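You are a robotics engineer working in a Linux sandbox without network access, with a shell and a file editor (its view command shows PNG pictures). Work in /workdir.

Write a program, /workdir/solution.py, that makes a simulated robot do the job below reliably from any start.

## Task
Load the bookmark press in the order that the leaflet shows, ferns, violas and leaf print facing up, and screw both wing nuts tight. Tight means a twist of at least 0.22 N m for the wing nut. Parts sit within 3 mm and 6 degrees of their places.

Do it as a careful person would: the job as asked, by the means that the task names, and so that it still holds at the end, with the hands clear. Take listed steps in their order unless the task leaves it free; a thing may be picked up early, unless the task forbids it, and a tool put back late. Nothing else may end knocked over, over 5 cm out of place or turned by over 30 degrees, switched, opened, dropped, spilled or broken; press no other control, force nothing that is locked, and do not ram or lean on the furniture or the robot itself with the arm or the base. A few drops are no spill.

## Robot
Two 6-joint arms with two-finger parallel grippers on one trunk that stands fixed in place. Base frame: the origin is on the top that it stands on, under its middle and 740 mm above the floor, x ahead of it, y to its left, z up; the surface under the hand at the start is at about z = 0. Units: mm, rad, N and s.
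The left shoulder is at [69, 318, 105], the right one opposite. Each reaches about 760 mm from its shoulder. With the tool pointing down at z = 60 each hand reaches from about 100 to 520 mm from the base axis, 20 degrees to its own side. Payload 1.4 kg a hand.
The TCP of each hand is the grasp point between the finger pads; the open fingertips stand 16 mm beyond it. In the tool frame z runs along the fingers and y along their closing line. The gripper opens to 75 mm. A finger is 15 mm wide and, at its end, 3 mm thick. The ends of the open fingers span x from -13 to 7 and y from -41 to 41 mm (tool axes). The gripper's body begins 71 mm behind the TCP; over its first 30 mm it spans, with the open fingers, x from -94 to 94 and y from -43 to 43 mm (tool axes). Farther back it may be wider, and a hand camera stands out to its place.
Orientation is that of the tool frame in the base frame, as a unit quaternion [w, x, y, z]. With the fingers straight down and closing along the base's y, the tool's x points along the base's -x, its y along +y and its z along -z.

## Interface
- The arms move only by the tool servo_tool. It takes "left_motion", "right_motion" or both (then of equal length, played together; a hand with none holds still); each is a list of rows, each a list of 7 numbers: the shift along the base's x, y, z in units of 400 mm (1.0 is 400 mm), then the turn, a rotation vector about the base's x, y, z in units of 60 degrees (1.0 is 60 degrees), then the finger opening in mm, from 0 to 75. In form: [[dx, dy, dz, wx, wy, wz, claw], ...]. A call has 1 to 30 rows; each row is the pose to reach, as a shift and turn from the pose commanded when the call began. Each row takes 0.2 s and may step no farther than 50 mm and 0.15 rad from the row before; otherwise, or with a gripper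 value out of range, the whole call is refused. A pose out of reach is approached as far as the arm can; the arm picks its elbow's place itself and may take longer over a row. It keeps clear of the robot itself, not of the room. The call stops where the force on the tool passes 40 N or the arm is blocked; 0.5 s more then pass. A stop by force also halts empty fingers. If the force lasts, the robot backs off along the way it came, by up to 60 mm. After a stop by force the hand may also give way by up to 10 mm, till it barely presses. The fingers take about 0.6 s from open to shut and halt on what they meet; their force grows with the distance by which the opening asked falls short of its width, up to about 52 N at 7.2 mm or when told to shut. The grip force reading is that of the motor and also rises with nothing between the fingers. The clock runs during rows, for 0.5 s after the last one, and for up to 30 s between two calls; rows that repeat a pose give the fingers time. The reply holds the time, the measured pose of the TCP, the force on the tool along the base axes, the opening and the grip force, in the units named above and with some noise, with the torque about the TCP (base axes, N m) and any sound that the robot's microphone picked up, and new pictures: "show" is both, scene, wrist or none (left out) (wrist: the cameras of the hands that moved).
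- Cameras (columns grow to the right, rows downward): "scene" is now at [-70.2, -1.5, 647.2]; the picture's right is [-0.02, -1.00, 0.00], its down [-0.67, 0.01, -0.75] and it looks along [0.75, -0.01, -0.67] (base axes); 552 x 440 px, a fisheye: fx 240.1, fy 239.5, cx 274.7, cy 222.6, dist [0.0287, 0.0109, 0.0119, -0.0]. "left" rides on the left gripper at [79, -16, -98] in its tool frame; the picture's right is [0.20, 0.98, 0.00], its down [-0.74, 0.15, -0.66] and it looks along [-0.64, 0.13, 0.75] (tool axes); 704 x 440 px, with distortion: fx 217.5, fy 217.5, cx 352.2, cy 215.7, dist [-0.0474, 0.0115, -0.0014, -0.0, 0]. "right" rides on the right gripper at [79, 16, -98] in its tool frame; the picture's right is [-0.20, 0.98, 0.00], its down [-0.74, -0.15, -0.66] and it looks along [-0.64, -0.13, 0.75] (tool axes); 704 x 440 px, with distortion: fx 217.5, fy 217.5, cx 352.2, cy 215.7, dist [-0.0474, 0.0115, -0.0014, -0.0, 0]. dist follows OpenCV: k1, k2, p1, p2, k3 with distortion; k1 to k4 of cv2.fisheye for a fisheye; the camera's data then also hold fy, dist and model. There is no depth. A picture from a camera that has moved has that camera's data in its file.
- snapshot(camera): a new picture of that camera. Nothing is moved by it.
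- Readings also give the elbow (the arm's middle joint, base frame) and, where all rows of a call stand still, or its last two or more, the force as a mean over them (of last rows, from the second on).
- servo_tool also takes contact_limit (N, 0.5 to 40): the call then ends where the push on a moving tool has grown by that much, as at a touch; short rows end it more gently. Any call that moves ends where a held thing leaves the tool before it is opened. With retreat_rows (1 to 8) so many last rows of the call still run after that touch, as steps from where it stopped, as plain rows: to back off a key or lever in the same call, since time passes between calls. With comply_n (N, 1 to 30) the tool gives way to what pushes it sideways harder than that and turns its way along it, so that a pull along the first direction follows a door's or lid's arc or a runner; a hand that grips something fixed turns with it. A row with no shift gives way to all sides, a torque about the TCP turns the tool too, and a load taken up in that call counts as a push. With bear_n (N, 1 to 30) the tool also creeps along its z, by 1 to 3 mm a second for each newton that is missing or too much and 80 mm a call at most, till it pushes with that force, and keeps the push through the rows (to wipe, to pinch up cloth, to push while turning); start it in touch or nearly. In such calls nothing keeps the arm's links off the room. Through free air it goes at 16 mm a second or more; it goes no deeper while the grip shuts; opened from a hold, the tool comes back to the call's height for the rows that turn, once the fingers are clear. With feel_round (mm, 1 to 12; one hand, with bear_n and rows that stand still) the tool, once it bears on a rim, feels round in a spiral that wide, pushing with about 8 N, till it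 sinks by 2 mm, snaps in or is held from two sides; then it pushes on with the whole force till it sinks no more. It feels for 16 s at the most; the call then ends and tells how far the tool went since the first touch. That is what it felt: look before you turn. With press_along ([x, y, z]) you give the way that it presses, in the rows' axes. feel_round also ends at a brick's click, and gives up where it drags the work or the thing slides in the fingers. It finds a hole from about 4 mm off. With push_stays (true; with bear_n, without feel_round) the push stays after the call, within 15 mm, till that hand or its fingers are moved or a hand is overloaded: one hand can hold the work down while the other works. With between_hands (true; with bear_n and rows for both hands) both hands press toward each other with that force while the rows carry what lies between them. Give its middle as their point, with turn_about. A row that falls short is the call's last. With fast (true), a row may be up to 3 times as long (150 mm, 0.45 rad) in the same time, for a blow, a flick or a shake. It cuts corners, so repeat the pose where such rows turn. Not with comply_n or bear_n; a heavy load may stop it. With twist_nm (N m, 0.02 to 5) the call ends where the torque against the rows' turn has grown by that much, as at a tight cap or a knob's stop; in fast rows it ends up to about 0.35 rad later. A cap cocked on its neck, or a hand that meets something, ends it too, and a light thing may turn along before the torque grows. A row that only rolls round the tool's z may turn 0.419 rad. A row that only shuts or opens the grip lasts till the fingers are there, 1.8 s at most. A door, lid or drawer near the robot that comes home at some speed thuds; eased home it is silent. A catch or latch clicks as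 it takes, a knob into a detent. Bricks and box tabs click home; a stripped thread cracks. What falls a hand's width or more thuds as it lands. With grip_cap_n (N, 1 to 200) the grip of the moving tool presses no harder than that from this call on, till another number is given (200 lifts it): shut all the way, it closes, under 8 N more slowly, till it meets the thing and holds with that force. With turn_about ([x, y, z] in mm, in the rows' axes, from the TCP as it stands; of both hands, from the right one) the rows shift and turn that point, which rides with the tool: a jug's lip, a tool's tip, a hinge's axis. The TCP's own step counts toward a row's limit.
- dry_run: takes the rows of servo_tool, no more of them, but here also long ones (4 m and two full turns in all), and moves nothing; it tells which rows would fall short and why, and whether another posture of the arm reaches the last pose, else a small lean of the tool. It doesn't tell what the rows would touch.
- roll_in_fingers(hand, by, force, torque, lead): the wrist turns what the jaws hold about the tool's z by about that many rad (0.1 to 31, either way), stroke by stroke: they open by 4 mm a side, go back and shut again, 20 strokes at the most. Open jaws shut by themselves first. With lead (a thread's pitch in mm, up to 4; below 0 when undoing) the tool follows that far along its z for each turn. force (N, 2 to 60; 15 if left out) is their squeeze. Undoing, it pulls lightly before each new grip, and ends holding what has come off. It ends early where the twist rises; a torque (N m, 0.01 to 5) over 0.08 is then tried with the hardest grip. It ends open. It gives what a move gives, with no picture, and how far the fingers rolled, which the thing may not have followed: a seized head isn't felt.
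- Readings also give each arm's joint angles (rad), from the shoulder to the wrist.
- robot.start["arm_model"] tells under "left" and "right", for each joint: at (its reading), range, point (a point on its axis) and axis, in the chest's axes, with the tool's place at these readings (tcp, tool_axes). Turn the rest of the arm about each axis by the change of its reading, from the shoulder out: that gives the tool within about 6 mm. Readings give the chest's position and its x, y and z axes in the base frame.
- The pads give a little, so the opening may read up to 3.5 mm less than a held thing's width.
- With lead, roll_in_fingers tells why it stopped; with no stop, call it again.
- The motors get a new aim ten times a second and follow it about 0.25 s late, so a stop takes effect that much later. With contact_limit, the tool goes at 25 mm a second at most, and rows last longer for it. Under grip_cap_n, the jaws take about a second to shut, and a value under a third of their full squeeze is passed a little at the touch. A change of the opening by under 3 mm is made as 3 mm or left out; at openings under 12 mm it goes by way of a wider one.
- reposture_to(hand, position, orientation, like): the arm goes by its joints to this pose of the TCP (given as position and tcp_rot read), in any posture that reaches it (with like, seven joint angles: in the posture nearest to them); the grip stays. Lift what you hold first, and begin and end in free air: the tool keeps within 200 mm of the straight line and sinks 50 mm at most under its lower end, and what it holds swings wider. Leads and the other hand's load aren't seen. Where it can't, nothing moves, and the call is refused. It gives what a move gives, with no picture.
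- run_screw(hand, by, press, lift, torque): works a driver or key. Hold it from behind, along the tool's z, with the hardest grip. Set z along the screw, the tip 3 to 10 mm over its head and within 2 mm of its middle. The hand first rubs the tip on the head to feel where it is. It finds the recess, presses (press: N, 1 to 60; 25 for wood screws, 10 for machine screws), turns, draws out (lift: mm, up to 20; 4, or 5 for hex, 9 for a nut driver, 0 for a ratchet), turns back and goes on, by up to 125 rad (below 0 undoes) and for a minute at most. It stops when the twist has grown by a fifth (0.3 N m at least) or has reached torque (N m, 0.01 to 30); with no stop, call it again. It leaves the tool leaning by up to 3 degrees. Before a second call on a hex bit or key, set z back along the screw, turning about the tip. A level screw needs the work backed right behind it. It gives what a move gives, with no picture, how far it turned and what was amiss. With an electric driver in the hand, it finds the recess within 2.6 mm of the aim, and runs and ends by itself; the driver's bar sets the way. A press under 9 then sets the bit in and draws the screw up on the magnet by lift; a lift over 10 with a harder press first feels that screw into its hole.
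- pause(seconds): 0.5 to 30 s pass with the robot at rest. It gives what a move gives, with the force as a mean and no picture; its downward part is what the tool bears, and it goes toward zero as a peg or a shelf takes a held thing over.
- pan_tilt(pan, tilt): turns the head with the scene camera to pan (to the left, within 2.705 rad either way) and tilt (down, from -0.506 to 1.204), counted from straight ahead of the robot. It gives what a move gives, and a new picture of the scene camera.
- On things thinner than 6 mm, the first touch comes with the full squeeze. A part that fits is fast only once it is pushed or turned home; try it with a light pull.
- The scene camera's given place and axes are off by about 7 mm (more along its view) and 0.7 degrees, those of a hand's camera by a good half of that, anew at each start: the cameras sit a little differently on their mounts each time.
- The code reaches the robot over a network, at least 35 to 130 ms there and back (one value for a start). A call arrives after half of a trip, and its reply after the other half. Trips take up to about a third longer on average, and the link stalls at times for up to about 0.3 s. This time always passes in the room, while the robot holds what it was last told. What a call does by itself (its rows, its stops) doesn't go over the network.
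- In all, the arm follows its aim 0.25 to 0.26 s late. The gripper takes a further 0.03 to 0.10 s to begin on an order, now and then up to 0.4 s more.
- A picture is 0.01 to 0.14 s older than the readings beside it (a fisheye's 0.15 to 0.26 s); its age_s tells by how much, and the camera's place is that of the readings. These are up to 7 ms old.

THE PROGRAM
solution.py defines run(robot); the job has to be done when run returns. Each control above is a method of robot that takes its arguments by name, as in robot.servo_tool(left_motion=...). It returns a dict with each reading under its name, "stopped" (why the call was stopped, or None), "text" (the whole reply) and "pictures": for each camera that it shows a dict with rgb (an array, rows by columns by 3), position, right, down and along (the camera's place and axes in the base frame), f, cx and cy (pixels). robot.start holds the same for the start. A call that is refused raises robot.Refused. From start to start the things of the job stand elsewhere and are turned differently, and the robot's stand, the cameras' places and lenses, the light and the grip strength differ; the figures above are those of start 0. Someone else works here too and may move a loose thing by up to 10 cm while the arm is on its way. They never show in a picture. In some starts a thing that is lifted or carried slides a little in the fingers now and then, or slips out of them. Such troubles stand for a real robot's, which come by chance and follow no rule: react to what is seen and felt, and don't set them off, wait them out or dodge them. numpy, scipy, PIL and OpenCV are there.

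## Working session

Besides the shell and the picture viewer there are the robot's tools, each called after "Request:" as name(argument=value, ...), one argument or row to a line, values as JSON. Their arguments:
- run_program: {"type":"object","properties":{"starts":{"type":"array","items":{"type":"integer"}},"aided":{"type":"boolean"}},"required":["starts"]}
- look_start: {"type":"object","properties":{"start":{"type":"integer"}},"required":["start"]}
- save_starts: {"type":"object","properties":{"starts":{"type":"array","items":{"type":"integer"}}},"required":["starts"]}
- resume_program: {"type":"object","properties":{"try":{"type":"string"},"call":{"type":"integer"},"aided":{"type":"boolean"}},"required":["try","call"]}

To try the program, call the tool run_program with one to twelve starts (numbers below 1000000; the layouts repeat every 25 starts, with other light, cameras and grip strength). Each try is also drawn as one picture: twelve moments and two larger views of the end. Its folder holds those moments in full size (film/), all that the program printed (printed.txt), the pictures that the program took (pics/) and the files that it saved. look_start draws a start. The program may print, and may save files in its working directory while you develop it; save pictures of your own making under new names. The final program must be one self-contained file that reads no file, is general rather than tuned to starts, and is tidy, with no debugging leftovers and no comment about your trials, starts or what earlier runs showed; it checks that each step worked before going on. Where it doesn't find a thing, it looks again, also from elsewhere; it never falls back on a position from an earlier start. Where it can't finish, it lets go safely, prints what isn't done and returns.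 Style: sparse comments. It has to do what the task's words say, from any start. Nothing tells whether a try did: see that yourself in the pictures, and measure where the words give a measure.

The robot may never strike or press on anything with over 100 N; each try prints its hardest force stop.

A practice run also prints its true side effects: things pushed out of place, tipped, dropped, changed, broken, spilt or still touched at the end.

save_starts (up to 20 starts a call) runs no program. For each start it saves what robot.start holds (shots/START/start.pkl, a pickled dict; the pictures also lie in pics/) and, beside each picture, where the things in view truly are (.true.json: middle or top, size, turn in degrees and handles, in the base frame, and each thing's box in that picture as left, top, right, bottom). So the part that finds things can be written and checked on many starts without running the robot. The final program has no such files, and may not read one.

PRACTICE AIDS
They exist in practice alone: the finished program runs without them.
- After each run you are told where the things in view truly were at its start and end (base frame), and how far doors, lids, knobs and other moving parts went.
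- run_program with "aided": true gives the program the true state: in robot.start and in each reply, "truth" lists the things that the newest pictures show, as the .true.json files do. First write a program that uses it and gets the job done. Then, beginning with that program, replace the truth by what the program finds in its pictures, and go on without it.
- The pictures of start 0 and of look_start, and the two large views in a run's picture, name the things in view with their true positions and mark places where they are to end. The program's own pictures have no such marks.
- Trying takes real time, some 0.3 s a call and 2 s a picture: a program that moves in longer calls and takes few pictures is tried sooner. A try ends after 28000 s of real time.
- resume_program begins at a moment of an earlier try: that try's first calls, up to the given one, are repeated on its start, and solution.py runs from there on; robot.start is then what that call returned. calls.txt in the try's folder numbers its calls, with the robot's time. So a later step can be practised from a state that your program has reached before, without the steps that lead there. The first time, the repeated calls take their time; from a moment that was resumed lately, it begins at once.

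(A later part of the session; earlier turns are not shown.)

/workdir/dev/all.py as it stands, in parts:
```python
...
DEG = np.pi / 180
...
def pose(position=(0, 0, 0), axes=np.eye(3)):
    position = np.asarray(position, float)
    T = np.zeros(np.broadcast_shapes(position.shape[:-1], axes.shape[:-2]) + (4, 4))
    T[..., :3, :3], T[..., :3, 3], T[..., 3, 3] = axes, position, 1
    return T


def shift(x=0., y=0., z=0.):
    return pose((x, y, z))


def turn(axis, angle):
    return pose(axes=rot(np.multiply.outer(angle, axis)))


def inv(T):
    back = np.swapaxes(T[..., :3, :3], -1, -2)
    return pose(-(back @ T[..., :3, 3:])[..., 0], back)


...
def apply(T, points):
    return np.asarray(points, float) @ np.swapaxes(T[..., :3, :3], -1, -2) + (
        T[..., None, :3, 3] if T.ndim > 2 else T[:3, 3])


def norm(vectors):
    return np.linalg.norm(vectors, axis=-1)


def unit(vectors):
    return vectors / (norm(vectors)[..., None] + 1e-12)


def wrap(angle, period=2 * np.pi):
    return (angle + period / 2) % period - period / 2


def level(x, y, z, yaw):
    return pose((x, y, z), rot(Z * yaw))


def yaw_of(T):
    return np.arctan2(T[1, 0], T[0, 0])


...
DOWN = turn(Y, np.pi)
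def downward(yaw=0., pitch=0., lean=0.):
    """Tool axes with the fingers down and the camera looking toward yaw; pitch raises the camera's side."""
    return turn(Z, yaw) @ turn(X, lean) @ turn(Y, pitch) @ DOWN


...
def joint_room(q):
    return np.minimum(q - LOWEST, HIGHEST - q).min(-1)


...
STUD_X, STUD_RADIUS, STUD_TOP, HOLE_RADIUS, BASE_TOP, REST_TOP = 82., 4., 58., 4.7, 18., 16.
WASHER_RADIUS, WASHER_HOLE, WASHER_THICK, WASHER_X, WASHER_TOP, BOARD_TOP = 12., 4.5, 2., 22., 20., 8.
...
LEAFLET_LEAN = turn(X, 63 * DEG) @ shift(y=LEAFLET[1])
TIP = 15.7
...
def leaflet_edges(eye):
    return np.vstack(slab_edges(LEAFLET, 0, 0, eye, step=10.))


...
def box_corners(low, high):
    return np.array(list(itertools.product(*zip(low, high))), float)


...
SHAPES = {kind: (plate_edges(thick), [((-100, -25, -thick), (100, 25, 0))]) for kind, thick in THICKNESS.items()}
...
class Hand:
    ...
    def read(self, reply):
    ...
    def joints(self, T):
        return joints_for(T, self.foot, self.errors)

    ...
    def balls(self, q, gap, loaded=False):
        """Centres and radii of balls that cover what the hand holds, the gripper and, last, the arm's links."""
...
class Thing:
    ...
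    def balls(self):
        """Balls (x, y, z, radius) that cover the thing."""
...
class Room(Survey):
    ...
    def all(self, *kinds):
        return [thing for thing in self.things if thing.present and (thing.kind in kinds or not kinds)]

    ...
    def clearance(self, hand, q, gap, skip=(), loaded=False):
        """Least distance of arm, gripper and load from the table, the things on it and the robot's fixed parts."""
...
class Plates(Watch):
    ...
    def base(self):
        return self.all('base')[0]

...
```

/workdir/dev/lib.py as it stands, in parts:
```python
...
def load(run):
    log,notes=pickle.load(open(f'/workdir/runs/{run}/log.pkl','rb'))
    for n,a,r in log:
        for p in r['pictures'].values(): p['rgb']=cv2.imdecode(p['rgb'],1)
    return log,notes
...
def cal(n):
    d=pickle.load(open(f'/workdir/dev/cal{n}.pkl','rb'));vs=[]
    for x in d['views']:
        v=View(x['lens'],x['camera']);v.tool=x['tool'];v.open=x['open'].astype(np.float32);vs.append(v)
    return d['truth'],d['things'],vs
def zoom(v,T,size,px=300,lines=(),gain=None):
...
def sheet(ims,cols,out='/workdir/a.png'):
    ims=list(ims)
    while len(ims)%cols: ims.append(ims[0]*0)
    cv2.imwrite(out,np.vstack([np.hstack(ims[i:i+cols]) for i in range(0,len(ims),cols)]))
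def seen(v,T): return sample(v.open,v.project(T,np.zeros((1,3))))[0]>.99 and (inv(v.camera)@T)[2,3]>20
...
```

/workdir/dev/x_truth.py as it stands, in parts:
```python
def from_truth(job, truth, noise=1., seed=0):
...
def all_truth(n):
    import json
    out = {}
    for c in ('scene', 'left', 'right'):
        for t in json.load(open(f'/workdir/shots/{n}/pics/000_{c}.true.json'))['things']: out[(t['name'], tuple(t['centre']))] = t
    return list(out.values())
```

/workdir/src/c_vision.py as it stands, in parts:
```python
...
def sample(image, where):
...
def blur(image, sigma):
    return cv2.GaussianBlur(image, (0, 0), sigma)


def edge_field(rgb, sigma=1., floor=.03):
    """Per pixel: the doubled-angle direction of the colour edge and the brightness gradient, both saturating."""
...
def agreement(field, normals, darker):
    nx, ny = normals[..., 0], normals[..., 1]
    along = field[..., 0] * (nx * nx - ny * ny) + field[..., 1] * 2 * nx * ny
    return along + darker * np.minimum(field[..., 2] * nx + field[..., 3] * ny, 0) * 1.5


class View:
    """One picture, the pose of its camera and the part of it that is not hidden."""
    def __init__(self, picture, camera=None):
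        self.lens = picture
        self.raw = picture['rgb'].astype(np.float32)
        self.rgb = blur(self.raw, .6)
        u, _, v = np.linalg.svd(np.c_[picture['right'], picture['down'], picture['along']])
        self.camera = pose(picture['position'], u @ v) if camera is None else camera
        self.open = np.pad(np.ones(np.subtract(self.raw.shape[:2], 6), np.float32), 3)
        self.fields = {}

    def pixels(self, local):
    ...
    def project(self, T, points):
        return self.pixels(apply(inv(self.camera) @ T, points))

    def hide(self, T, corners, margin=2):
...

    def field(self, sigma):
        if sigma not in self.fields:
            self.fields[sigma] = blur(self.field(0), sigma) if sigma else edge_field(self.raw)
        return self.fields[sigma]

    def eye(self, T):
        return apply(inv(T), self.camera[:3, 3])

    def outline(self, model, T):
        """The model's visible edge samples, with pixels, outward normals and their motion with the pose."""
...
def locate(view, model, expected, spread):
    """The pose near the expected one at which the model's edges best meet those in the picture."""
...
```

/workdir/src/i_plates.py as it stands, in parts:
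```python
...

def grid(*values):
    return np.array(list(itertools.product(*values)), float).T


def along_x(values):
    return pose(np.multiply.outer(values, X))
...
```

View /workdir/a.png

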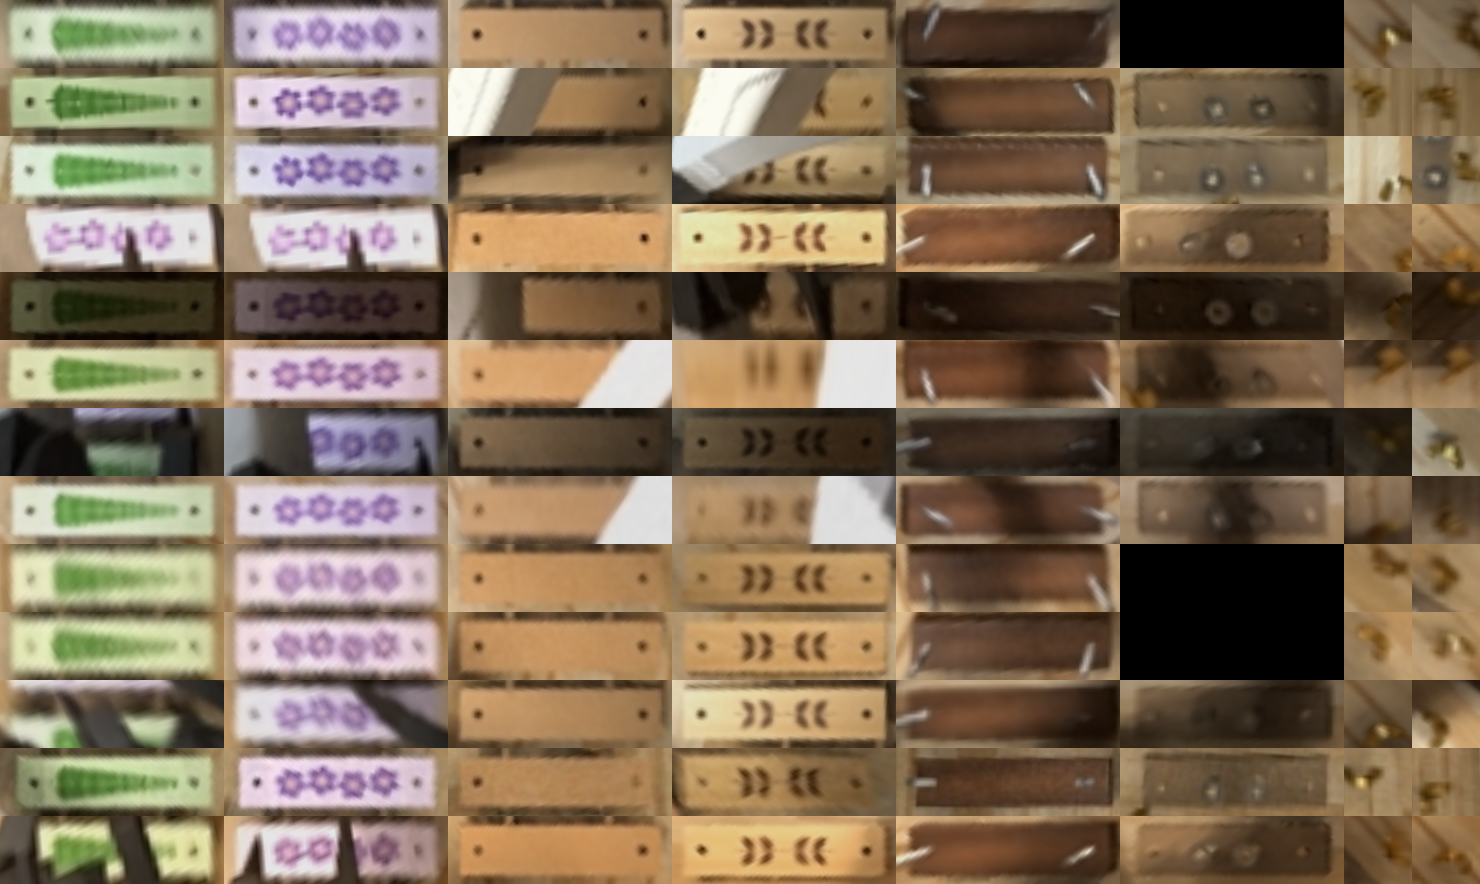

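```bash
cd /workdir && cat > src/d_search.py <<'EOF'
# ---------------------------------------------------------------- finding things anywhere in a picture

CELL = 3.
TABLE = np.stack(np.meshgrid(np.arange(-60, 790, CELL), np.arange(-840, 840, CELL), indexing='ij'), -1)
FACE_HEIGHT = {'base': BASE_TOP, 'board': BOARD_TOP}


def grid(*values):
    return np.array(list(itertools.product(*values)), float).T


def on_plane(places, z):
    return np.concatenate([places, np.full(places.shape[:-1] + (1,), z)], -1)


def tones(rgb):
    """Brightness, redness and blueness on a log scale."""
    red, green, blue = np.moveaxis(np.log(rgb + 4), -1, 0)
    return np.stack([(red + green + blue) / 3, red - green, blue - green], -1)


def patch(view, T, points):
    """The tones at these points of the frame T, NaN where they are hidden."""
    where = view.project(T, points)
    return np.where(sample(view.open, where)[..., None] > .99, tones(sample(view.rgb, where)), np.nan)


def shown_mean(values, average=np.mean):
    values = values.reshape(-1, 3)
    shown = values[np.isfinite(values[:, 0])]
    return average(shown, axis=0) if len(shown) > .3 * len(values) else np.full(3, np.nan)


def top_view(view, z):
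    """The picture as seen from above on the plane at this height, and where it shows something."""
    local = apply(inv(view.camera), on_plane(TABLE, z))
    where = view.pixels(local)
    fine = np.linalg.norm(np.gradient(where, axis=0), axis=-1) > 2.2
    rgb = np.where(fine[..., None], sample(blur(view.raw, 1.3), where), sample(view.raw, where))
    return rgb, (sample(view.open, where) > .99) & (local[..., 2] > 20) & (norm(local) < view.reach)


def table_tone(view):
    if view.table is None:
        places = on_plane(TABLE[25:220:4, ::4].reshape(-1, 2), 0)
        local = apply(inv(view.camera), places)
        values = patch(view, np.eye(4), places[(local[:, 2] > 20) & (norm(local) < .8 * view.reach)])
        values = values[np.isfinite(values[:, 0])]
        view.table = np.median(values, 0) if len(values) else np.full(3, np.nan)
    return view.table


def looks(view, face):
    """Colour of a long face, and how its print, its spots and its holes stand out."""
    def tone(xs, ys, average=np.mean):
        return shown_mean(patch(view, face, on_plane(grid(xs, ys).T, 0)), average)

    along = np.arange(-56, 57, 4)
    margin = tone(along, (-20, -18.5, 18.5, 20))
    middle = patch(view, face, on_plane(grid(along, (-8, -4, 0, 4, 8)).T, 0)).reshape(len(along), -1, 3)
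    holes = tone((-83.5, -80.5, 80.5, 83.5), (-1.5, 1.5)) - tone((-82, 82), (-14, -11, 11, 14))
    spots = shown_mean(abs(middle[4:] - 2 * middle[2:-2] + middle[:-4]))
    return np.r_[margin - table_tone(view), shown_mean(middle) - margin, np.log(spots[0] + .03), holes[0]]


def rectangles(view, count=24):
    """Level frames at which edges of a plate's outline meet, the clearest first."""
    rgb, shown = top_view(view, REST_TOP)
    field = edge_field(rgb, .8, .02)
    shown = cv2.erode(shown.astype(np.float32), np.ones((5, 5)))
    best, yaws = np.zeros(shown.shape, np.float32), np.zeros(shown.shape)
    for yaw in np.arange(0, 180, 3.6) * DEG:
        along, across = np.array([np.cos(yaw), np.sin(yaw)]), np.array([-np.sin(yaw), np.cos(yaw)])
        edge = blur(field[..., 0] * np.float32(np.cos(2 * yaw)) - field[..., 1] * np.float32(np.sin(2 * yaw)), .7)
        long = smear(edge * shown + .15 * (1 - shown), along, 93)
        short = smear(-edge * shown + .15 * (1 - shown), across, 18)
        ends = [moved(short, along * reach).clip(0) for reach in (-101, -95, 95, 101)]
        ends = np.sqrt(np.maximum(*ends[:2])) + np.sqrt(np.maximum(*ends[2:]))
        for half in (19, 25, 30):
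            sides = np.sqrt((moved(long, across * half).clip(0) * moved(long, -across * half).clip(0)))
            merit = sides * ends * (1 if half == 25 else .85)
            yaws[merit > best], best = yaw, np.maximum(best, merit)
    best *= shown
    peaks = np.argwhere((best >= cv2.dilate(best, np.ones((7, 7)))) & (best > .12))
    peaks = peaks[np.argsort(-best[tuple(peaks.T)])[:count]]
    return [level(*TABLE[i, j], REST_TOP, yaws[i, j]) for i, j in peaks]


def moved(image, offset):
    return np.roll(image, tuple(-np.round(offset / CELL).astype(int)), (0, 1))


def smear(image, way, reach):
    steps = np.linspace(-reach, reach, int(reach / 4) + 1)
    return sum(moved(image, way * step) for step in steps) / len(steps)


def find_leaflet(view):
    """The fit of the bright leaning sheet; it faces the robot more or less."""
    rows = leaflet_edges(0 * Z)[::3]
    heading, out, swing = np.meshgrid(np.arange(-70, 71, 1.) * DEG, np.arange(340, 720, 9.), np.arange(-24, 25, 4) * DEG)
    poses = (turn(Z, heading.ravel()) @ pose(np.multiply.outer(out.ravel(), X)) @ turn(Z, swing.ravel() - np.pi / 2)
             @ LEAFLET_LEAN)
    inner, outer = (view.project(poses, rows[:, :3] + side * 9 * rows[:, 6:9]) for side in (-1, 1))
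    normals, middle = unit(outer - inner), (inner + outer) / 2
    shown = sample(view.open, middle) > .99
    edges = agreement(sample(view.field(1.3), middle), normals, 0) * shown + .08 * ~shown
    light = tones(view.rgb) @ np.float32([1, 0, 1])
    merit = edges.mean(1) + .4 * (np.tanh(4 * (sample(light, inner) - sample(light, outer))) * shown).mean(1)
    spread = [12, 5, 8, .7 * DEG, 3 * DEG, 1.5 * DEG]
    return max((locate(view, leaflet_edges, T, spread) for T in poses[np.argsort(-merit)[:12:3]]),
               key=lambda fit: fit.score * min(fit.share, .6))


EOF
python3 - <<'EOF'
import re
s=open('/workdir/src/i_plates.py').read()
s=s.replace('''def grid(*values):
    return np.array(list(itertools.product(*values)), float).T


''','');open('/workdir/src/i_plates.py','w').write(s)
s=open('/workdir/src/c_vision.py').read()
s=s.replace("        self.fields = {}\n","        self.fields, self.table = {}, None\n        self.reach = 1150 if picture['model'] == 'fisheye' else 560\n")
s=s.replace('''    def field(self, sigma):''','''    def hide_balls(self, centres, radii):
        local = apply(inv(self.camera), centres)
        ways = unit(box_corners((-1, -1, -1), (1, 1, 1)))
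        ways = np.vstack([ways, np.eye(3), -np.eye(3)])
        for centre, radius in zip(local, radii):
            if centre[2] > radius:
                cv2.fillConvexPoly(self.open, cv2.convexHull(self.pixels(centre + radius * ways).astype(np.int32)), 0)

    def field(self, sigma):''')
open('/workdir/src/c_vision.py','w').write(s)
EOF
cd dev && cat > v3.py <<'EOF'
from lib import *
exec(open('x_truth.py').read())
class R: pass
def scene(n):
    r=R();r.start=pickle.load(open(f'../shots/{n}/start.pkl','rb'));J=Room([Hand(r,k) for k in('left','right')]);from_truth(J,all_truth(n),0)
    v=View(r.start['pictures']['scene'])
    for h in J.hands:
        c,rad=h.balls(h.q,75);v.hide_balls(c,rad+8);v.hide_balls([h.foot,h.foot*[1,1,.3]],[55,65])
    return J,v
if __name__=='__main__':
    ims=[]
    for n in range(25):
        J,v=scene(n);t=time.time();f=find_leaflet(v);t1=time.time();L=J.all('leaflet')[0]
        s=f'{n} leaf {f.score:.2f} {f.share:.2f} {norm(f.pose[:3,3]-L.pose[:3,3]):.0f} {wrap(yaw_of(f.pose)-yaw_of(L.pose))/DEG:.0f} |'
        v.hide(f.pose,box_corners((-215,-152,0),(215,152,0)));Rs=rectangles(v);t2=time.time()
        for t_ in J.all('fern','viola','spacer','top','base','board'):
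            d=[k for k,T in enumerate(Rs) if norm(T[:2,3]-t_.pose[:2,3])<32 and abs(wrap(yaw_of(T)-yaw_of(t_.pose),np.pi))<.2]
            s+=f' {t_.kind[:3]} {d[0] if d else "-"}({v.outline(t_.model,t_.pose)[4]:.1f})'
        print(s,f'{t1-t:.1f} {t2-t1:.1f}')
        if n in(0,2,6,10,12,14):
            im=(v.raw*230/np.percentile(v.raw,99)*(.55+.45*v.open[...,None])).clip(0,255).astype(np.uint8)[...,::-1].copy()
            for T in Rs[:12]: cv2.polylines(im,[v.project(T,[(-100,-25,0),(100,-25,0),(100,25,0),(-100,25,0)]).astype(np.int32)],True,(0,255,0),1)
            ims.append(im)
    sheet(ims,3)
EOF
python3 v3.py
```

```text
0 leaf 0.50 0.73 612 101 | bas 2(1.0) fer -(0.0) spa 6(1.0) vio 5(1.0) spa -(0.0) top 0(1.0) 1.4 0.3
1 leaf 0.78 0.96 4 -1 | bas 1(1.0) fer 5(1.0) spa 9(1.0) vio 0(1.0) spa -(0.3) top -(1.0) boa 8(1.0) 1.1 0.3
2 leaf 0.86 0.72 19 -0 | bas 2(1.0) fer 1(1.0) spa -(0.5) vio 0(1.0) spa 19(1.0) top -(0.4) boa 5(1.0) 1.4 0.3
3 leaf 0.47 0.51 436 100 | bas 2(1.0) fer -(0.0) spa 3(1.0) vio 17(0.4) spa -(0.0) top 0(1.0) boa 4(1.0) 1.2 0.3
4 leaf 0.86 0.89 20 2 | bas 2(1.0) fer 0(1.0) spa 6(1.0) vio 1(1.0) spa 15(1.0) top -(0.6) boa 5(1.0) 1.1 0.3
5 leaf 0.80 0.74 8 -1 | bas 0(1.0) fer -(0.4) spa 2(1.0) vio 1(1.0) spa -(0.3) top 8(1.0) boa 13(1.0) 1.1 0.3
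6 leaf 0.26 0.69 682 -33 | bas 1(1.0) fer -(0.2) spa 5(1.0) vio -(0.4) spa -(0.0) top 3(1.0) boa 0(1.0) 1.2 0.3
7 leaf 0.39 0.81 670 85 | bas 2(0.9) fer -(0.2) spa 0(1.0) vio -(0.5) spa -(0.0) top 3(1.0) boa 6(1.0) 1.1 0.3
8 leaf 0.28 0.66 586 33 | bas 5(1.0) fer 0(1.0) spa 10(0.5) vio 1(1.0) spa 3(1.0) top -(0.3) boa 2(1.0) 1.1 0.3
9 leaf 0.80 0.86 5 -0 | bas 0(1.0) fer 13(0.5) spa 8(1.0) vio 1(0.9) spa -(0.1) top 4(1.0) boa 2(1.0) 1.4 0.3
10 leaf 0.69 0.61 64 -4 | bas 2(0.9) fer 1(1.0) spa 13(0.5) vio 0(1.0) spa 8(1.0) top -(0.5) boa 16(0.8) 1.2 0.3
11 leaf 0.44 1.00 326 106 | bas 0(1.0) fer -(0.0) spa 12(1.0) vio -(0.0) spa -(0.0) top 2(1.0) boa 1(1.0) 1.2 0.3
12 leaf 0.36 0.75 647 101 | bas 2(1.0) fer -(0.0) spa 0(1.0) vio 15(0.2) spa -(0.0) top 3(1.0) boa 4(1.0) 1.2 0.3
13 leaf 0.37 0.73 720 85 | bas 3(1.0) fer -(0.0) spa 4(1.0) vio -(0.5) spa -(0.0) top 2(1.0) boa 0(1.0) 1.2 0.3
14 leaf 0.88 0.73 18 1 | bas 2(1.0) fer 1(1.0) spa 20(0.6) vio 0(1.0) spa 3(1.0) top -(0.5) boa 14(1.0) 1.1 0.3
15 leaf 0.71 0.59 21 -0 | bas 2(0.7) fer 1(0.6) spa 13(1.0) vio 4(0.6) spa -(0.9) top 0(1.0) boa 3(1.0) 1.2 0.3
16 leaf 0.49 0.90 445 100 | bas 0(1.0) fer -(0.0) spa 5(1.0) vio -(0.0) spa -(0.0) top 3(1.0) 1.3 0.3
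17 leaf 0.30 1.00 297 92 | bas 0(1.0) fer -(0.0) spa 18(1.0) vio -(0.0) spa -(0.0) top 2(1.0) boa 5(0.7) 1.2 0.3
18 leaf 0.53 1.00 413 107 | bas 0(1.0) fer -(0.0) spa 4(1.0) vio -(0.0) spa -(0.0) top 3(1.0) 1.1 0.3
19 leaf 0.57 1.00 50 8 | bas 5(1.0) fer -(0.1) spa 3(1.0) vio 6(0.7) spa -(0.0) top 0(1.0) boa 1(1.0) 1.4 0.3
20 leaf 0.57 0.44 448 100 | bas 3(1.0) fer -(0.0) spa 0(1.0) vio -(0.5) spa -(0.0) top 2(1.0) boa 4(1.0) 1.3 0.3
21 leaf 0.72 1.00 8 -1 | bas 2(1.0) fer 1(1.0) spa 3(1.0) vio 0(1.0) spa -(0.7) top 18(0.7) boa 12(1.0) 1.2 0.3
22 leaf 0.74 1.00 19 -3 | bas 2(1.0) fer 1(1.0) spa 6(1.0) vio 0(1.0) spa -(0.6) top 18(1.0) boa 7(1.0) 1.1 0.3
23 leaf 0.51 0.92 500 74 | bas 0(1.0) fer -(0.0) spa 5(1.0) vio -(0.0) spa -(0.0) top 3(1.0) boa 1(1.0) 1.4 0.3
24 leaf 0.38 0.68 639 92 | bas 2(1.0) fer -(0.4) spa 3(1.0) vio -(0.5) spa -(0.4) top 5(1.0) boa 4(1.0) 1.1 0.3
```

View /workdir/a.png

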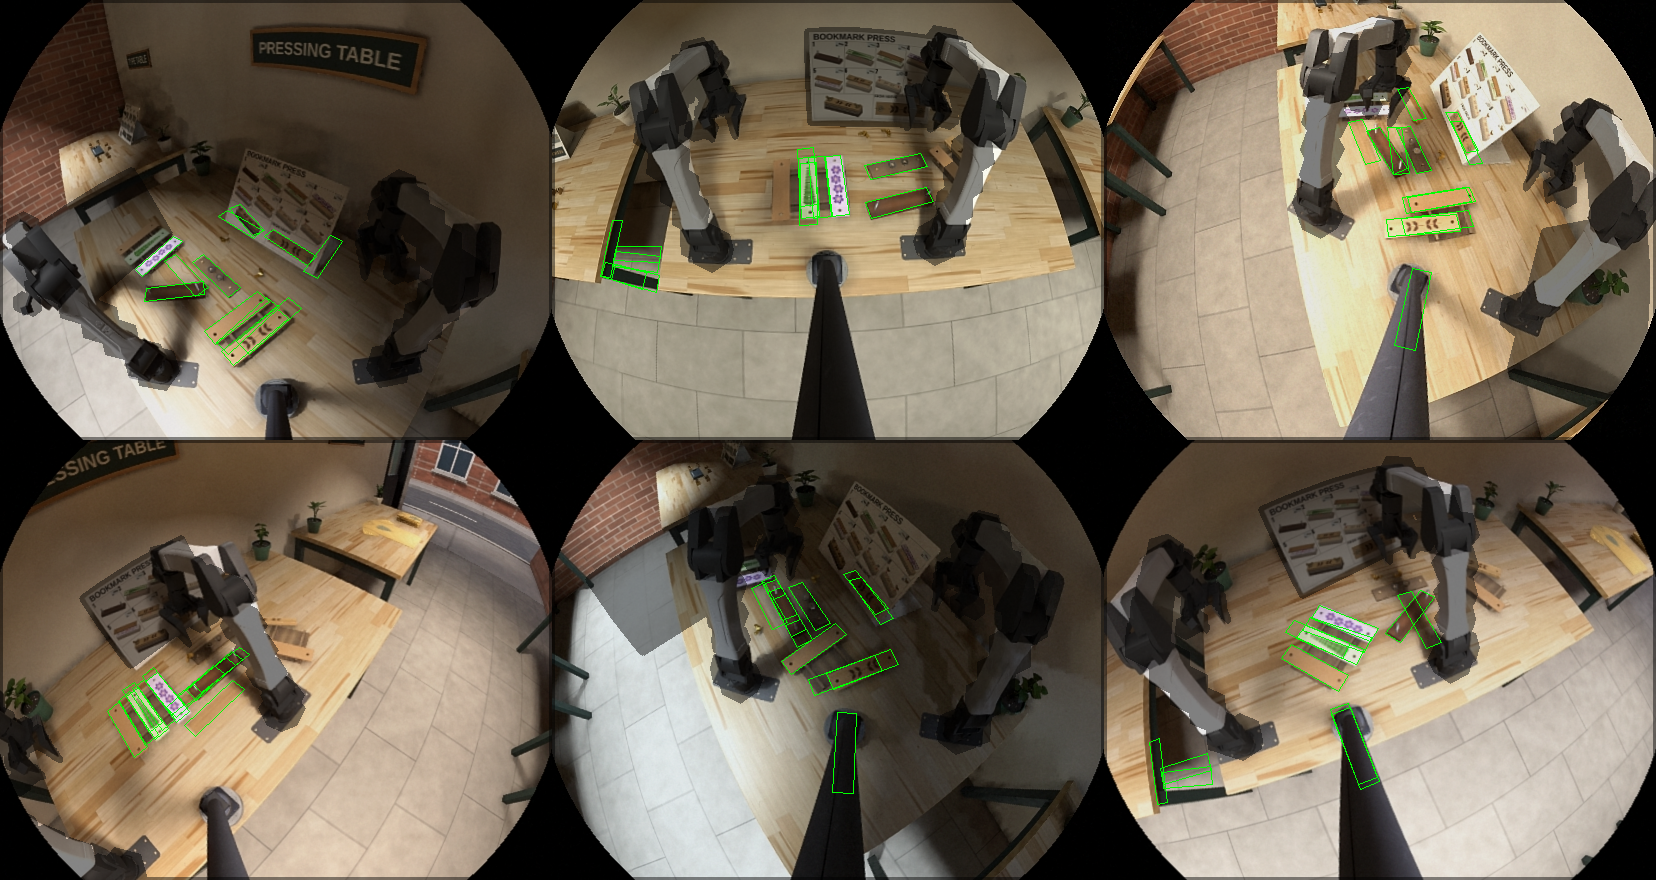

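```bash
cd /workdir && python3 - <<'EOF'
s=open('/workdir/src/d_search.py').read()
a=s.index('def find_leaflet')
s=s[:a]+'''def find_leaflet(view):
    """The fit of the bright leaning sheet, which faces the robot's side of the table."""
    rows = leaflet_edges(0 * Z)[1::3]
    places = on_plane(grid(np.arange(300, 720, 10.), np.arange(-560, 561, 10.)).T, 0)
    light, found = tones(view.rgb) @ np.float32([1, 0, 1]), []
    for yaw in np.arange(-165, -14, 3.) * DEG:
        poses = pose(places) @ turn(Z, yaw) @ LEAFLET_LEAN
        inner, outer = (view.project(poses, rows[:, :3] + side * 9 * rows[:, 6:9]) for side in (-1, 1))
        middle = (inner + outer) / 2
        shown = sample(view.open, middle) > .99
        merit = agreement(sample(view.field(1.3), middle), unit(outer - inner), 0)
        merit += .4 * np.tanh(4 * (sample(light, inner) - sample(light, outer)))
        merit = np.where(shown, merit, .15).mean(1)
        found.append((merit.max(), poses[merit.argmax()]))
    fits = [locate(view, leaflet_edges, T, [12, 5, 8, .7 * DEG, 2 * DEG, DEG])
            for _, T in sorted(found, key=lambda item: -item[0])[:4]]
    return max(fits, key=lambda fit: fit.score * min(fit.share, .6))


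'''
open('/workdir/src/d_search.py','w').write(s)
EOF
cd dev && cat > v4.py <<'EOF'
from v3 import *
for n in range(25):
    J,v=scene(n);t=time.time();f=find_leaflet(v);t1=time.time();L=J.all('leaflet')[0]
    print(f'{n} {f.score:.2f} {f.share:.2f} d{norm(f.pose[:3,3]-L.pose[:3,3]):.0f} {wrap(yaw_of(f.pose)-yaw_of(L.pose))/DEG:.0f}',(L.pose@inv(LEAFLET_LEAN))[:2,3].round(),round(yaw_of(L.pose)/DEG),end=' | ')
print(t1-t)
EOF
python3 v4.py
```

```text
0 0.81 1.00 d14 1 [515.  34.] -131 | 1 0.78 0.96 d4 -2 [528.  79.] -94 | 2 0.85 0.72 d18 -0 [ 517. -171.] -90 | 3 0.82 1.00 d15 -0 [551.  77.] -137 | 4 0.86 0.89 d20 2 [ 520. -122.] -81 | 5 0.80 0.74 d8 -1 [511. 144.] -74 | 6 0.77 1.00 d19 0 [592. 125.] -144 | 7 0.88 1.00 d4 -0 [515. 108.] -131 | 8 0.84 1.00 d17 1 [509. -60.] -44 | 9 0.80 0.86 d5 -0 [474.  99.] -100 | 10 0.66 0.56 d21 2 [ 539. -291.] -88 | 11 0.89 1.00 d24 -0 [578. 156.] -140 | 12 0.85 1.00 d14 0 [489. 107.] -140 | 13 0.79 1.00 d16 0 [498.  48.] -130 | 14 0.89 0.72 d18 1 [ 520. -197.] -77 | 15 0.71 0.59 d21 -0 [492. 359.] -84 | 16 0.86 1.00 d19 -0 [533. 121.] -141 | 17 0.79 1.00 d25 1 [515. 151.] -134 | 18 0.78 1.00 d17 -0 [526.  53.] -145 | 19 0.78 1.00 d7 -1 [490.  42.] -123 | 20 0.82 1.00 d20 -1 [571. 103.] -134 | 21 0.71 1.00 d8 -1 [539.  -9.] -90 | 22 0.74 1.00 d19 -3 [502. -32.] -91 | 23 0.80 1.00 d12 1 [501.  44.] -124 | 24 0.86 1.00 d14 0 [504.  47.] -142 | 2.756091833114624
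```

```bash
cd /workdir/dev && cat > v5.py <<'EOF'
from v3 import *
KINDS=('fern','viola','spacer','top','base','board')
data=[]
def face(kind,T): return T@shift(z=FACE_HEIGHT.get(kind,0))
def harvest(tag,v,things,spread,L):
    if L is not None: v.hide(L,box_corners((-215,-152,0),(215,152,0)))
    good=[]
    for k,T in things:
        if k not in KINDS or v.outline(SHAPES[k][0],T)[4]<.55 or norm(v.eye(T))>v.reach: continue
        f=locate(v,SHAPES[k][0],T,spread if k!='top' else np.maximum(spread,[0,0,2,.08,.03,0]))
        data.append((tag,k,f.score,f.share,looks(v,face(k,f.pose))))
for n in range(28):
    J,v=scene(n);v.hide_balls([(0,0,z) for z in range(0,300,30)],[36]*10);L=find_leaflet(v).pose
    harvest(('s',n),v,[(t.kind,t.pose) for t in J.things],[9,9,.3,.003,.003,.02],L)
for n in (0,2,4,5,8,9):
    truth,things,vs=cal(n)
    if n==0: print(type(things),things[0] if isinstance(things,list) else list(things.items())[0])
    for v in vs[::2]: harvest(('w',n),v,[(t[0],t[1]) for t in things],[2,2,.3,.003,.003,.01],None)
pickle.dump(data,open('looks.pkl','wb'))
for k in KINDS:
    for c in 'sw':
        d=[x for x in data if x[1]==k and x[0][0]==c and x[2]>.45];F=np.array([x[4] for x in d])
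        print(k,c,len(d),len([x for x in data if x[1]==k and x[0][0]==c]),'score',np.percentile([x[2] for x in d],[10,50]),np.nanmedian(F,0),np.nanstd(F,0))
EOF
python3 v5.py
```

```text
<class 'list'> ('base', array([[ -0.13,  -0.99,   0.  , 308.84],
       [  0.99,  -0.13,  -0.  , 313.07],
       [  0.  ,   0.  ,   1.  ,  -0.15],
       [  0.  ,   0.  ,   0.  ,   1.  ]]))
fern s 18 18 score [0.65 0.71] [ 0.39 -0.23  0.06 -0.46 -0.18 -0.31 -2.11 -0.32] [0.24 0.02 0.04 0.09 0.03 0.06 0.24 0.18]
fern w 42 42 score [0.71 0.85] [ 0.37 -0.21  0.04 -0.53 -0.21 -0.34 -1.39 -1.36] [0.29 0.03 0.09 0.1  0.04 0.08 0.21 0.48]
viola s 22 22 score [0.66 0.76] [ 0.52 -0.08  0.37 -0.25  0.12  0.18 -1.5  -0.31] [0.12 0.02 0.03 0.05 0.02 0.02 0.21 0.14]
viola w 49 50 score [0.73 0.85] [ 0.53 -0.08  0.36 -0.31  0.14  0.22 -0.57 -1.35] [0.28 0.05 0.07 0.09 0.03 0.04 0.28 0.51]
spacer s 36 40 score [0.5  0.64] [ 0.01  0.09 -0.09 -0.    0.01 -0.02 -3.12 -0.43] [0.2  0.07 0.04 0.05 0.   0.04 0.47 0.2 ]
spacer w 67 68 score [0.65 0.75] [-0.06  0.1  -0.1   0.    0.   -0.01 -2.75 -1.21] [0.31 0.04 0.05 0.1  0.01 0.02 0.43 0.55]
top s 22 23 score [0.51 0.72] [ 0.17  0.04 -0.08 -0.28  0.05 -0.05 -0.42 -0.61] [0.23 0.04 0.03 0.05 0.02 0.01 0.14 0.18]Traceback (most recent call last):
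  File "/workdir/dev/v5.py", line 23, in <module>
    print(k,c,len(d),len([x for x in data if x[1]==k and x[0][0]==c]),'score',np.percentile([x[2] for x in d],[10,50]),np.nanmedian(F,0),np.nanstd(F,0))
                                                                              ~~~~~~~~~~~~~^^^^^^^^^^^^^^^^^^^^^^^^^^^
    return _quantile_unchecked(
        a, q, axis, out, overwrite_input, method, keepdims, weights)
    return _ureduce(a,
                    func=_quantile_ureduce_func,
    ...<5 lines>...
                    overwrite_input=overwrite_input,
                    method=method)
    r = func(a, **kwargs)
    result = _quantile(arr,
                       quantiles=q,
    ...<2 lines>...
                       out=out,
                       weights=wgt)
    slices_having_nans = np.isnan(arr[-1, ...])
                                  ~~~^^^^^^^^^
IndexError: index -1 is out of bounds for axis 0 with size 0
```

```bash
cd /workdir/dev && cat > v6.py <<'EOF'
from lib import *
import warnings;warnings.simplefilter('ignore')
data=pickle.load(open('looks.pkl','rb'))
for k in ('top','base','board'):
    for c in 'sw':
        d=[x for x in data if x[1]==k and x[0][0]==c and x[2]>.45];F=np.array([x[4] for x in d])
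        if d: print(k,c,len(d),len([x for x in data if x[1]==k and x[0][0]==c]),'score',np.percentile([x[2] for x in d],[10,50]),np.nanmedian(F,0),np.nanstd(F,0))
for n in (0,2,4,5,8,9): print([t[0] for t in cal(n)[1]])
EOF
python3 v6.py
```

```text
top s 22 23 score [0.51 0.72] [ 0.17  0.04 -0.08 -0.28  0.05 -0.05 -0.42 -0.61] [0.23 0.04 0.03 0.05 0.02 0.01 0.14 0.18]
base s 28 28 score [0.54 0.63] [-0.66  0.18 -0.06  0.13  0.02 -0.01 -2.89  0.42] [0.21 0.03 0.04 0.03 0.01 0.01 0.21 0.15]
base w 38 38 score [0.55 0.62] [-0.35  0.14  0.    0.13  0.02 -0.04 -2.55  0.39] [0.28 0.06 0.08 0.11 0.03 0.03 0.48 0.4 ]
board s 24 24 score [0.56 0.62] [-0.48  0.04 -0.02  0.03 -0.02  0.03 -1.75  0.05] [0.22 0.02 0.04 0.06 0.01 0.02 0.25 0.04]
board w 51 56 score [0.55 0.69] [-0.33  0.02 -0.   -0.08 -0.01  0.01 -0.67 -0.01] [0.38 0.05 0.07 0.14 0.03 0.05 0.43 0.12]
['base', 'fern', 'spacer', 'viola', 'spacer', 'board']
['base', 'fern', 'spacer', 'viola', 'spacer', 'board']
['base', 'fern', 'spacer', 'viola', 'spacer', 'board']
['base', 'fern', 'spacer', 'viola', 'spacer', 'board']
['base', 'fern', 'spacer', 'viola', 'spacer', 'board']
['base', 'fern', 'spacer', 'viola', 'spacer', 'board']
```

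```bash
cd /workdir/dev && cat > v7.py <<'EOF'
from lib import *
exec(open('x_truth.py').read())
class JJ:
    def __init__(s): s.things=[]
    def add(s,t): s.things.append(t); return t
def truths(n):
    j=JJ();from_truth(j,all_truth(n),0);return j.things
if __name__=='__main__':
  rows=[]
  for n in (0,2,4,5,8,9):
    truth,things,vs=cal(n);ims=[[],[]]
    for t in [t for t in truths(n) if t.kind=='nut']:
        c=t.pose@shift(z=10);ok=sorted([v for v in vs if seen(v,c)],key=lambda v:norm(v.eye(c)))
        for v in ([ok[0],ok[len(ok)//6],ok[len(ok)//3],ok[len(ok)//2],ok[-len(ok)//4]] if len(ok)>4 else []):
            im=zoom(v,c,70,130);tn=tones(blur(im[...,::-1].astype(np.float32),1.5));b=-(tn[...,2]-np.median(tn[...,2]))
            cv2.putText(im,str(int(norm(v.eye(c)))),(2,12),0,.4,(0,255,0));ims[0].append(im);ims[1].append(cv2.cvtColor((64+b*300).clip(0,255).astype(np.uint8),cv2.COLOR_GRAY2BGR))
    for k in (0,1): rows+= (ims[k]+[np.zeros((130,130,3),np.uint8)]*10)[:10]
  sheet(rows[:80],10)
EOF
python3 v7.py
```

```text
(no output)
```

View /workdir/a.png

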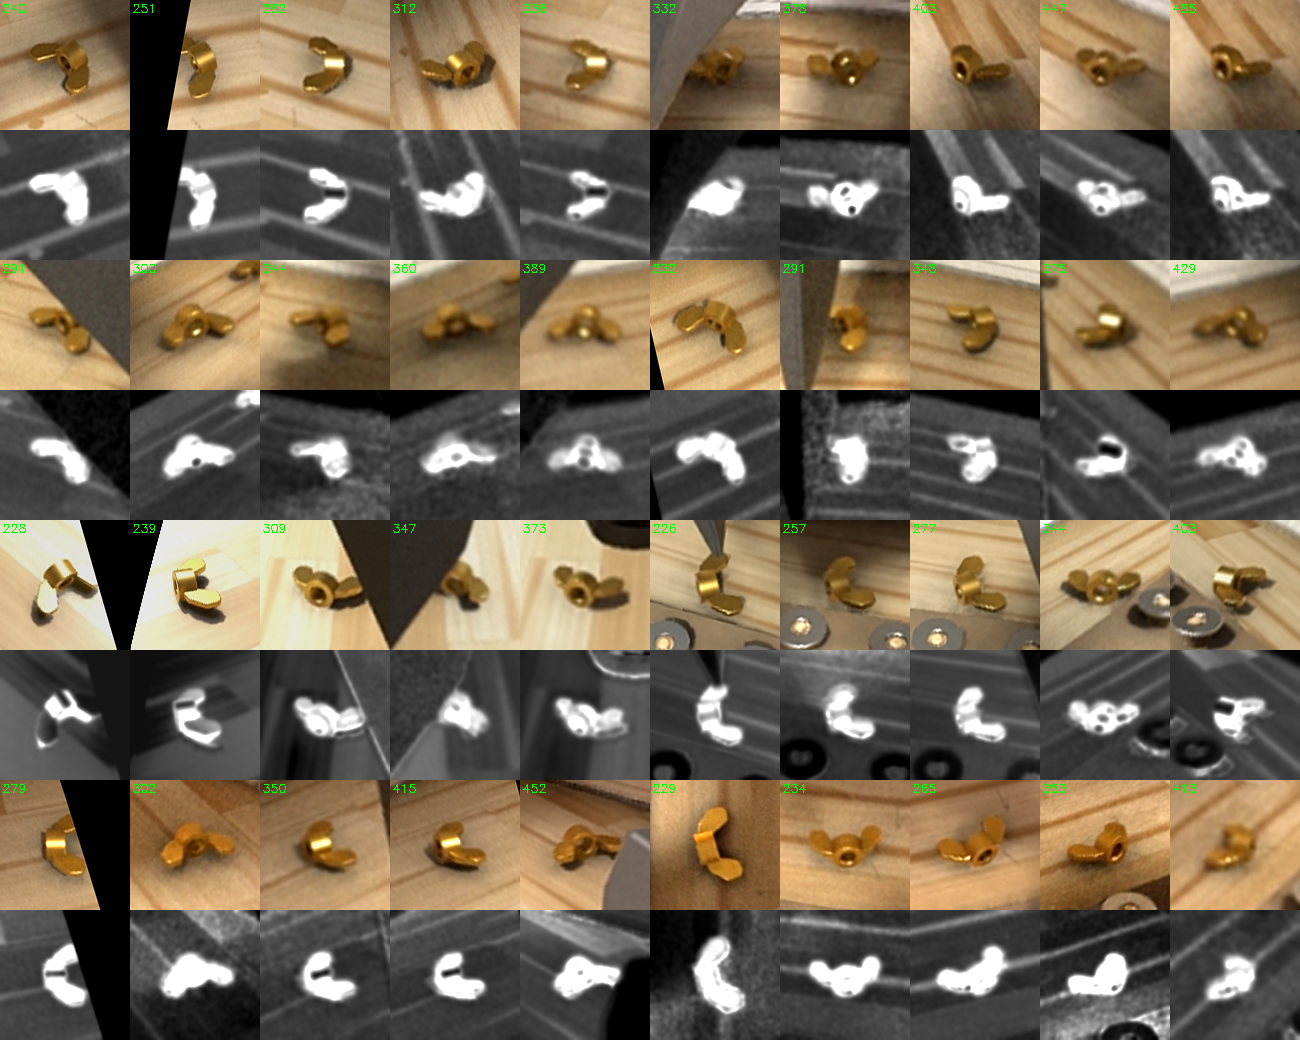

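```bash
cd /workdir/dev && cat > t17.py <<'EOF'
from lib import *
exec(open('x_truth.py').read())
class R: pass
def job(n,cls=None):
    r=R();r.start=pickle.load(open(f'../shots/{n}/start.pkl','rb'));J=(cls or Plates)([Hand(r,k) for k in('left','right')]);from_truth(J,all_truth(n),0);return J
if __name__=='__main__':
  for n in range(25):
    J=job(n);s=''
    for p in J.all('spacer','top','fern'):
        end,off,pitch,lean=grid((0,np.pi),np.arange(-90,91,10),np.arange(-30,31,6)*DEG,np.arange(-30,31,1.5)*DEG)
        tools=turn(Z,end)@pose(np.c_[-off,0*off,-(3.5+25*abs(np.sin(lean)))])@downward(0,pitch,lean)@shift(z=-TIP)
        ok=np.any([(joint_room(h.joints(p.pose@tools))>.02)&(joint_room(h.joints(shift(z=10)@p.pose@tools))>.02) for h in J.hands],0)
        m=lambda sel: abs(lean[ok&sel]).min()/DEG if (ok&sel).any() else 99
        if m(abs(off)<35)>3: s+=f' {p.kind} mid {m(abs(off)<35):.0f} end {m(abs(off)>75):.0f};'
    for side in (-1,1):
        yaw=np.arange(72)*5*DEG;best=[]
        for h in J.hands:
            T=J.base.pose@shift(side*82,0,58)@turn(Z,yaw)@DOWN@shift(z=-TIP);q=h.joints(T);ok=(joint_room(q)>.03)&(joint_room(h.joints(shift(z=22)@T))>.01)&(J.clearance(h,q,56,J.all('base','fern','viola','spacer','top'))>6)
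            best.append(ok.sum()*5)
        s+=f' stud{best}'
    for t in J.all('nut','washer'): s+=f' {t.kind[0]}{min(norm(t.pose[:2,3]-h.foot[:2]) for h in J.hands):.0f}'
    print(n,s)
EOF
python3 t17.py | sed 's/np.int64//g'
```

```text
0  stud[(250), (0)] stud[(250), (0)] w350 n417 n486
1  stud[(250), (0)] stud[(245), (245)] w377 w403 n221 n333
2  stud[(0), (135)] stud[(85), (255)] w273 w273 n429 n413
3  stud[(250), (0)] stud[(5), (0)] w415 w415 n455 n298
4  stud[(245), (245)] stud[(0), (250)] w422 w398 n197 n452
5  stud[(250), (245)] stud[(130), (0)] w383 n370 n445
6  spacer mid 10 end 10; stud[(245), (0)] stud[(250), (0)] w374 w357 n464 n430
7  stud[(200), (0)] stud[(250), (0)] w374 w351 n448 n176
8  stud[(0), (250)] stud[(0), (245)] w361 w378 n141 n459
9  stud[(250), (70)] stud[(155), (60)] w321 w352 n372 n299
10  stud[(0), (250)] stud[(0), (250)] w338 w343 n367
11  stud[(245), (0)] stud[(250), (0)] w380 n308 n420
12  spacer mid 10 end 9; stud[(245), (0)] stud[(255), (0)] w333 w311 n425 n178
13  spacer mid 4 end 4; stud[(250), (0)] stud[(250), (0)] w359 w354 n425 n398
14  stud[(0), (200)] stud[(0), (250)] w306 w306 n356 n374
15  stud[(255), (0)] stud[(255), (0)] w347 w334 n355 n157
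16  spacer mid 6 end 4; stud[(255), (0)] stud[(245), (0)] w384 w350 n404 n438
17  stud[(250), (0)] stud[(200), (0)] w411 w390 n412 n460
18  spacer mid 4 end 0; stud[(255), (0)] stud[(255), (0)] w403 w387 n344 n513
19  stud[(250), (0)] stud[(0), (0)] w380 w360 n418 n348
20  stud[(245), (0)] stud[(250), (0)] w376 w359 n421 n192
21  stud[(0), (0)] stud[(250), (245)] w405 n388 n459
22  stud[(245), (250)] stud[(0), (0)] n395 n482
23  spacer mid 14 end 15; stud[(250), (0)] stud[(260), (0)] w401 w376 n436
24  spacer mid 20 end 20; stud[(245), (0)] stud[(250), (0)] w374 w357 n420 n443
```

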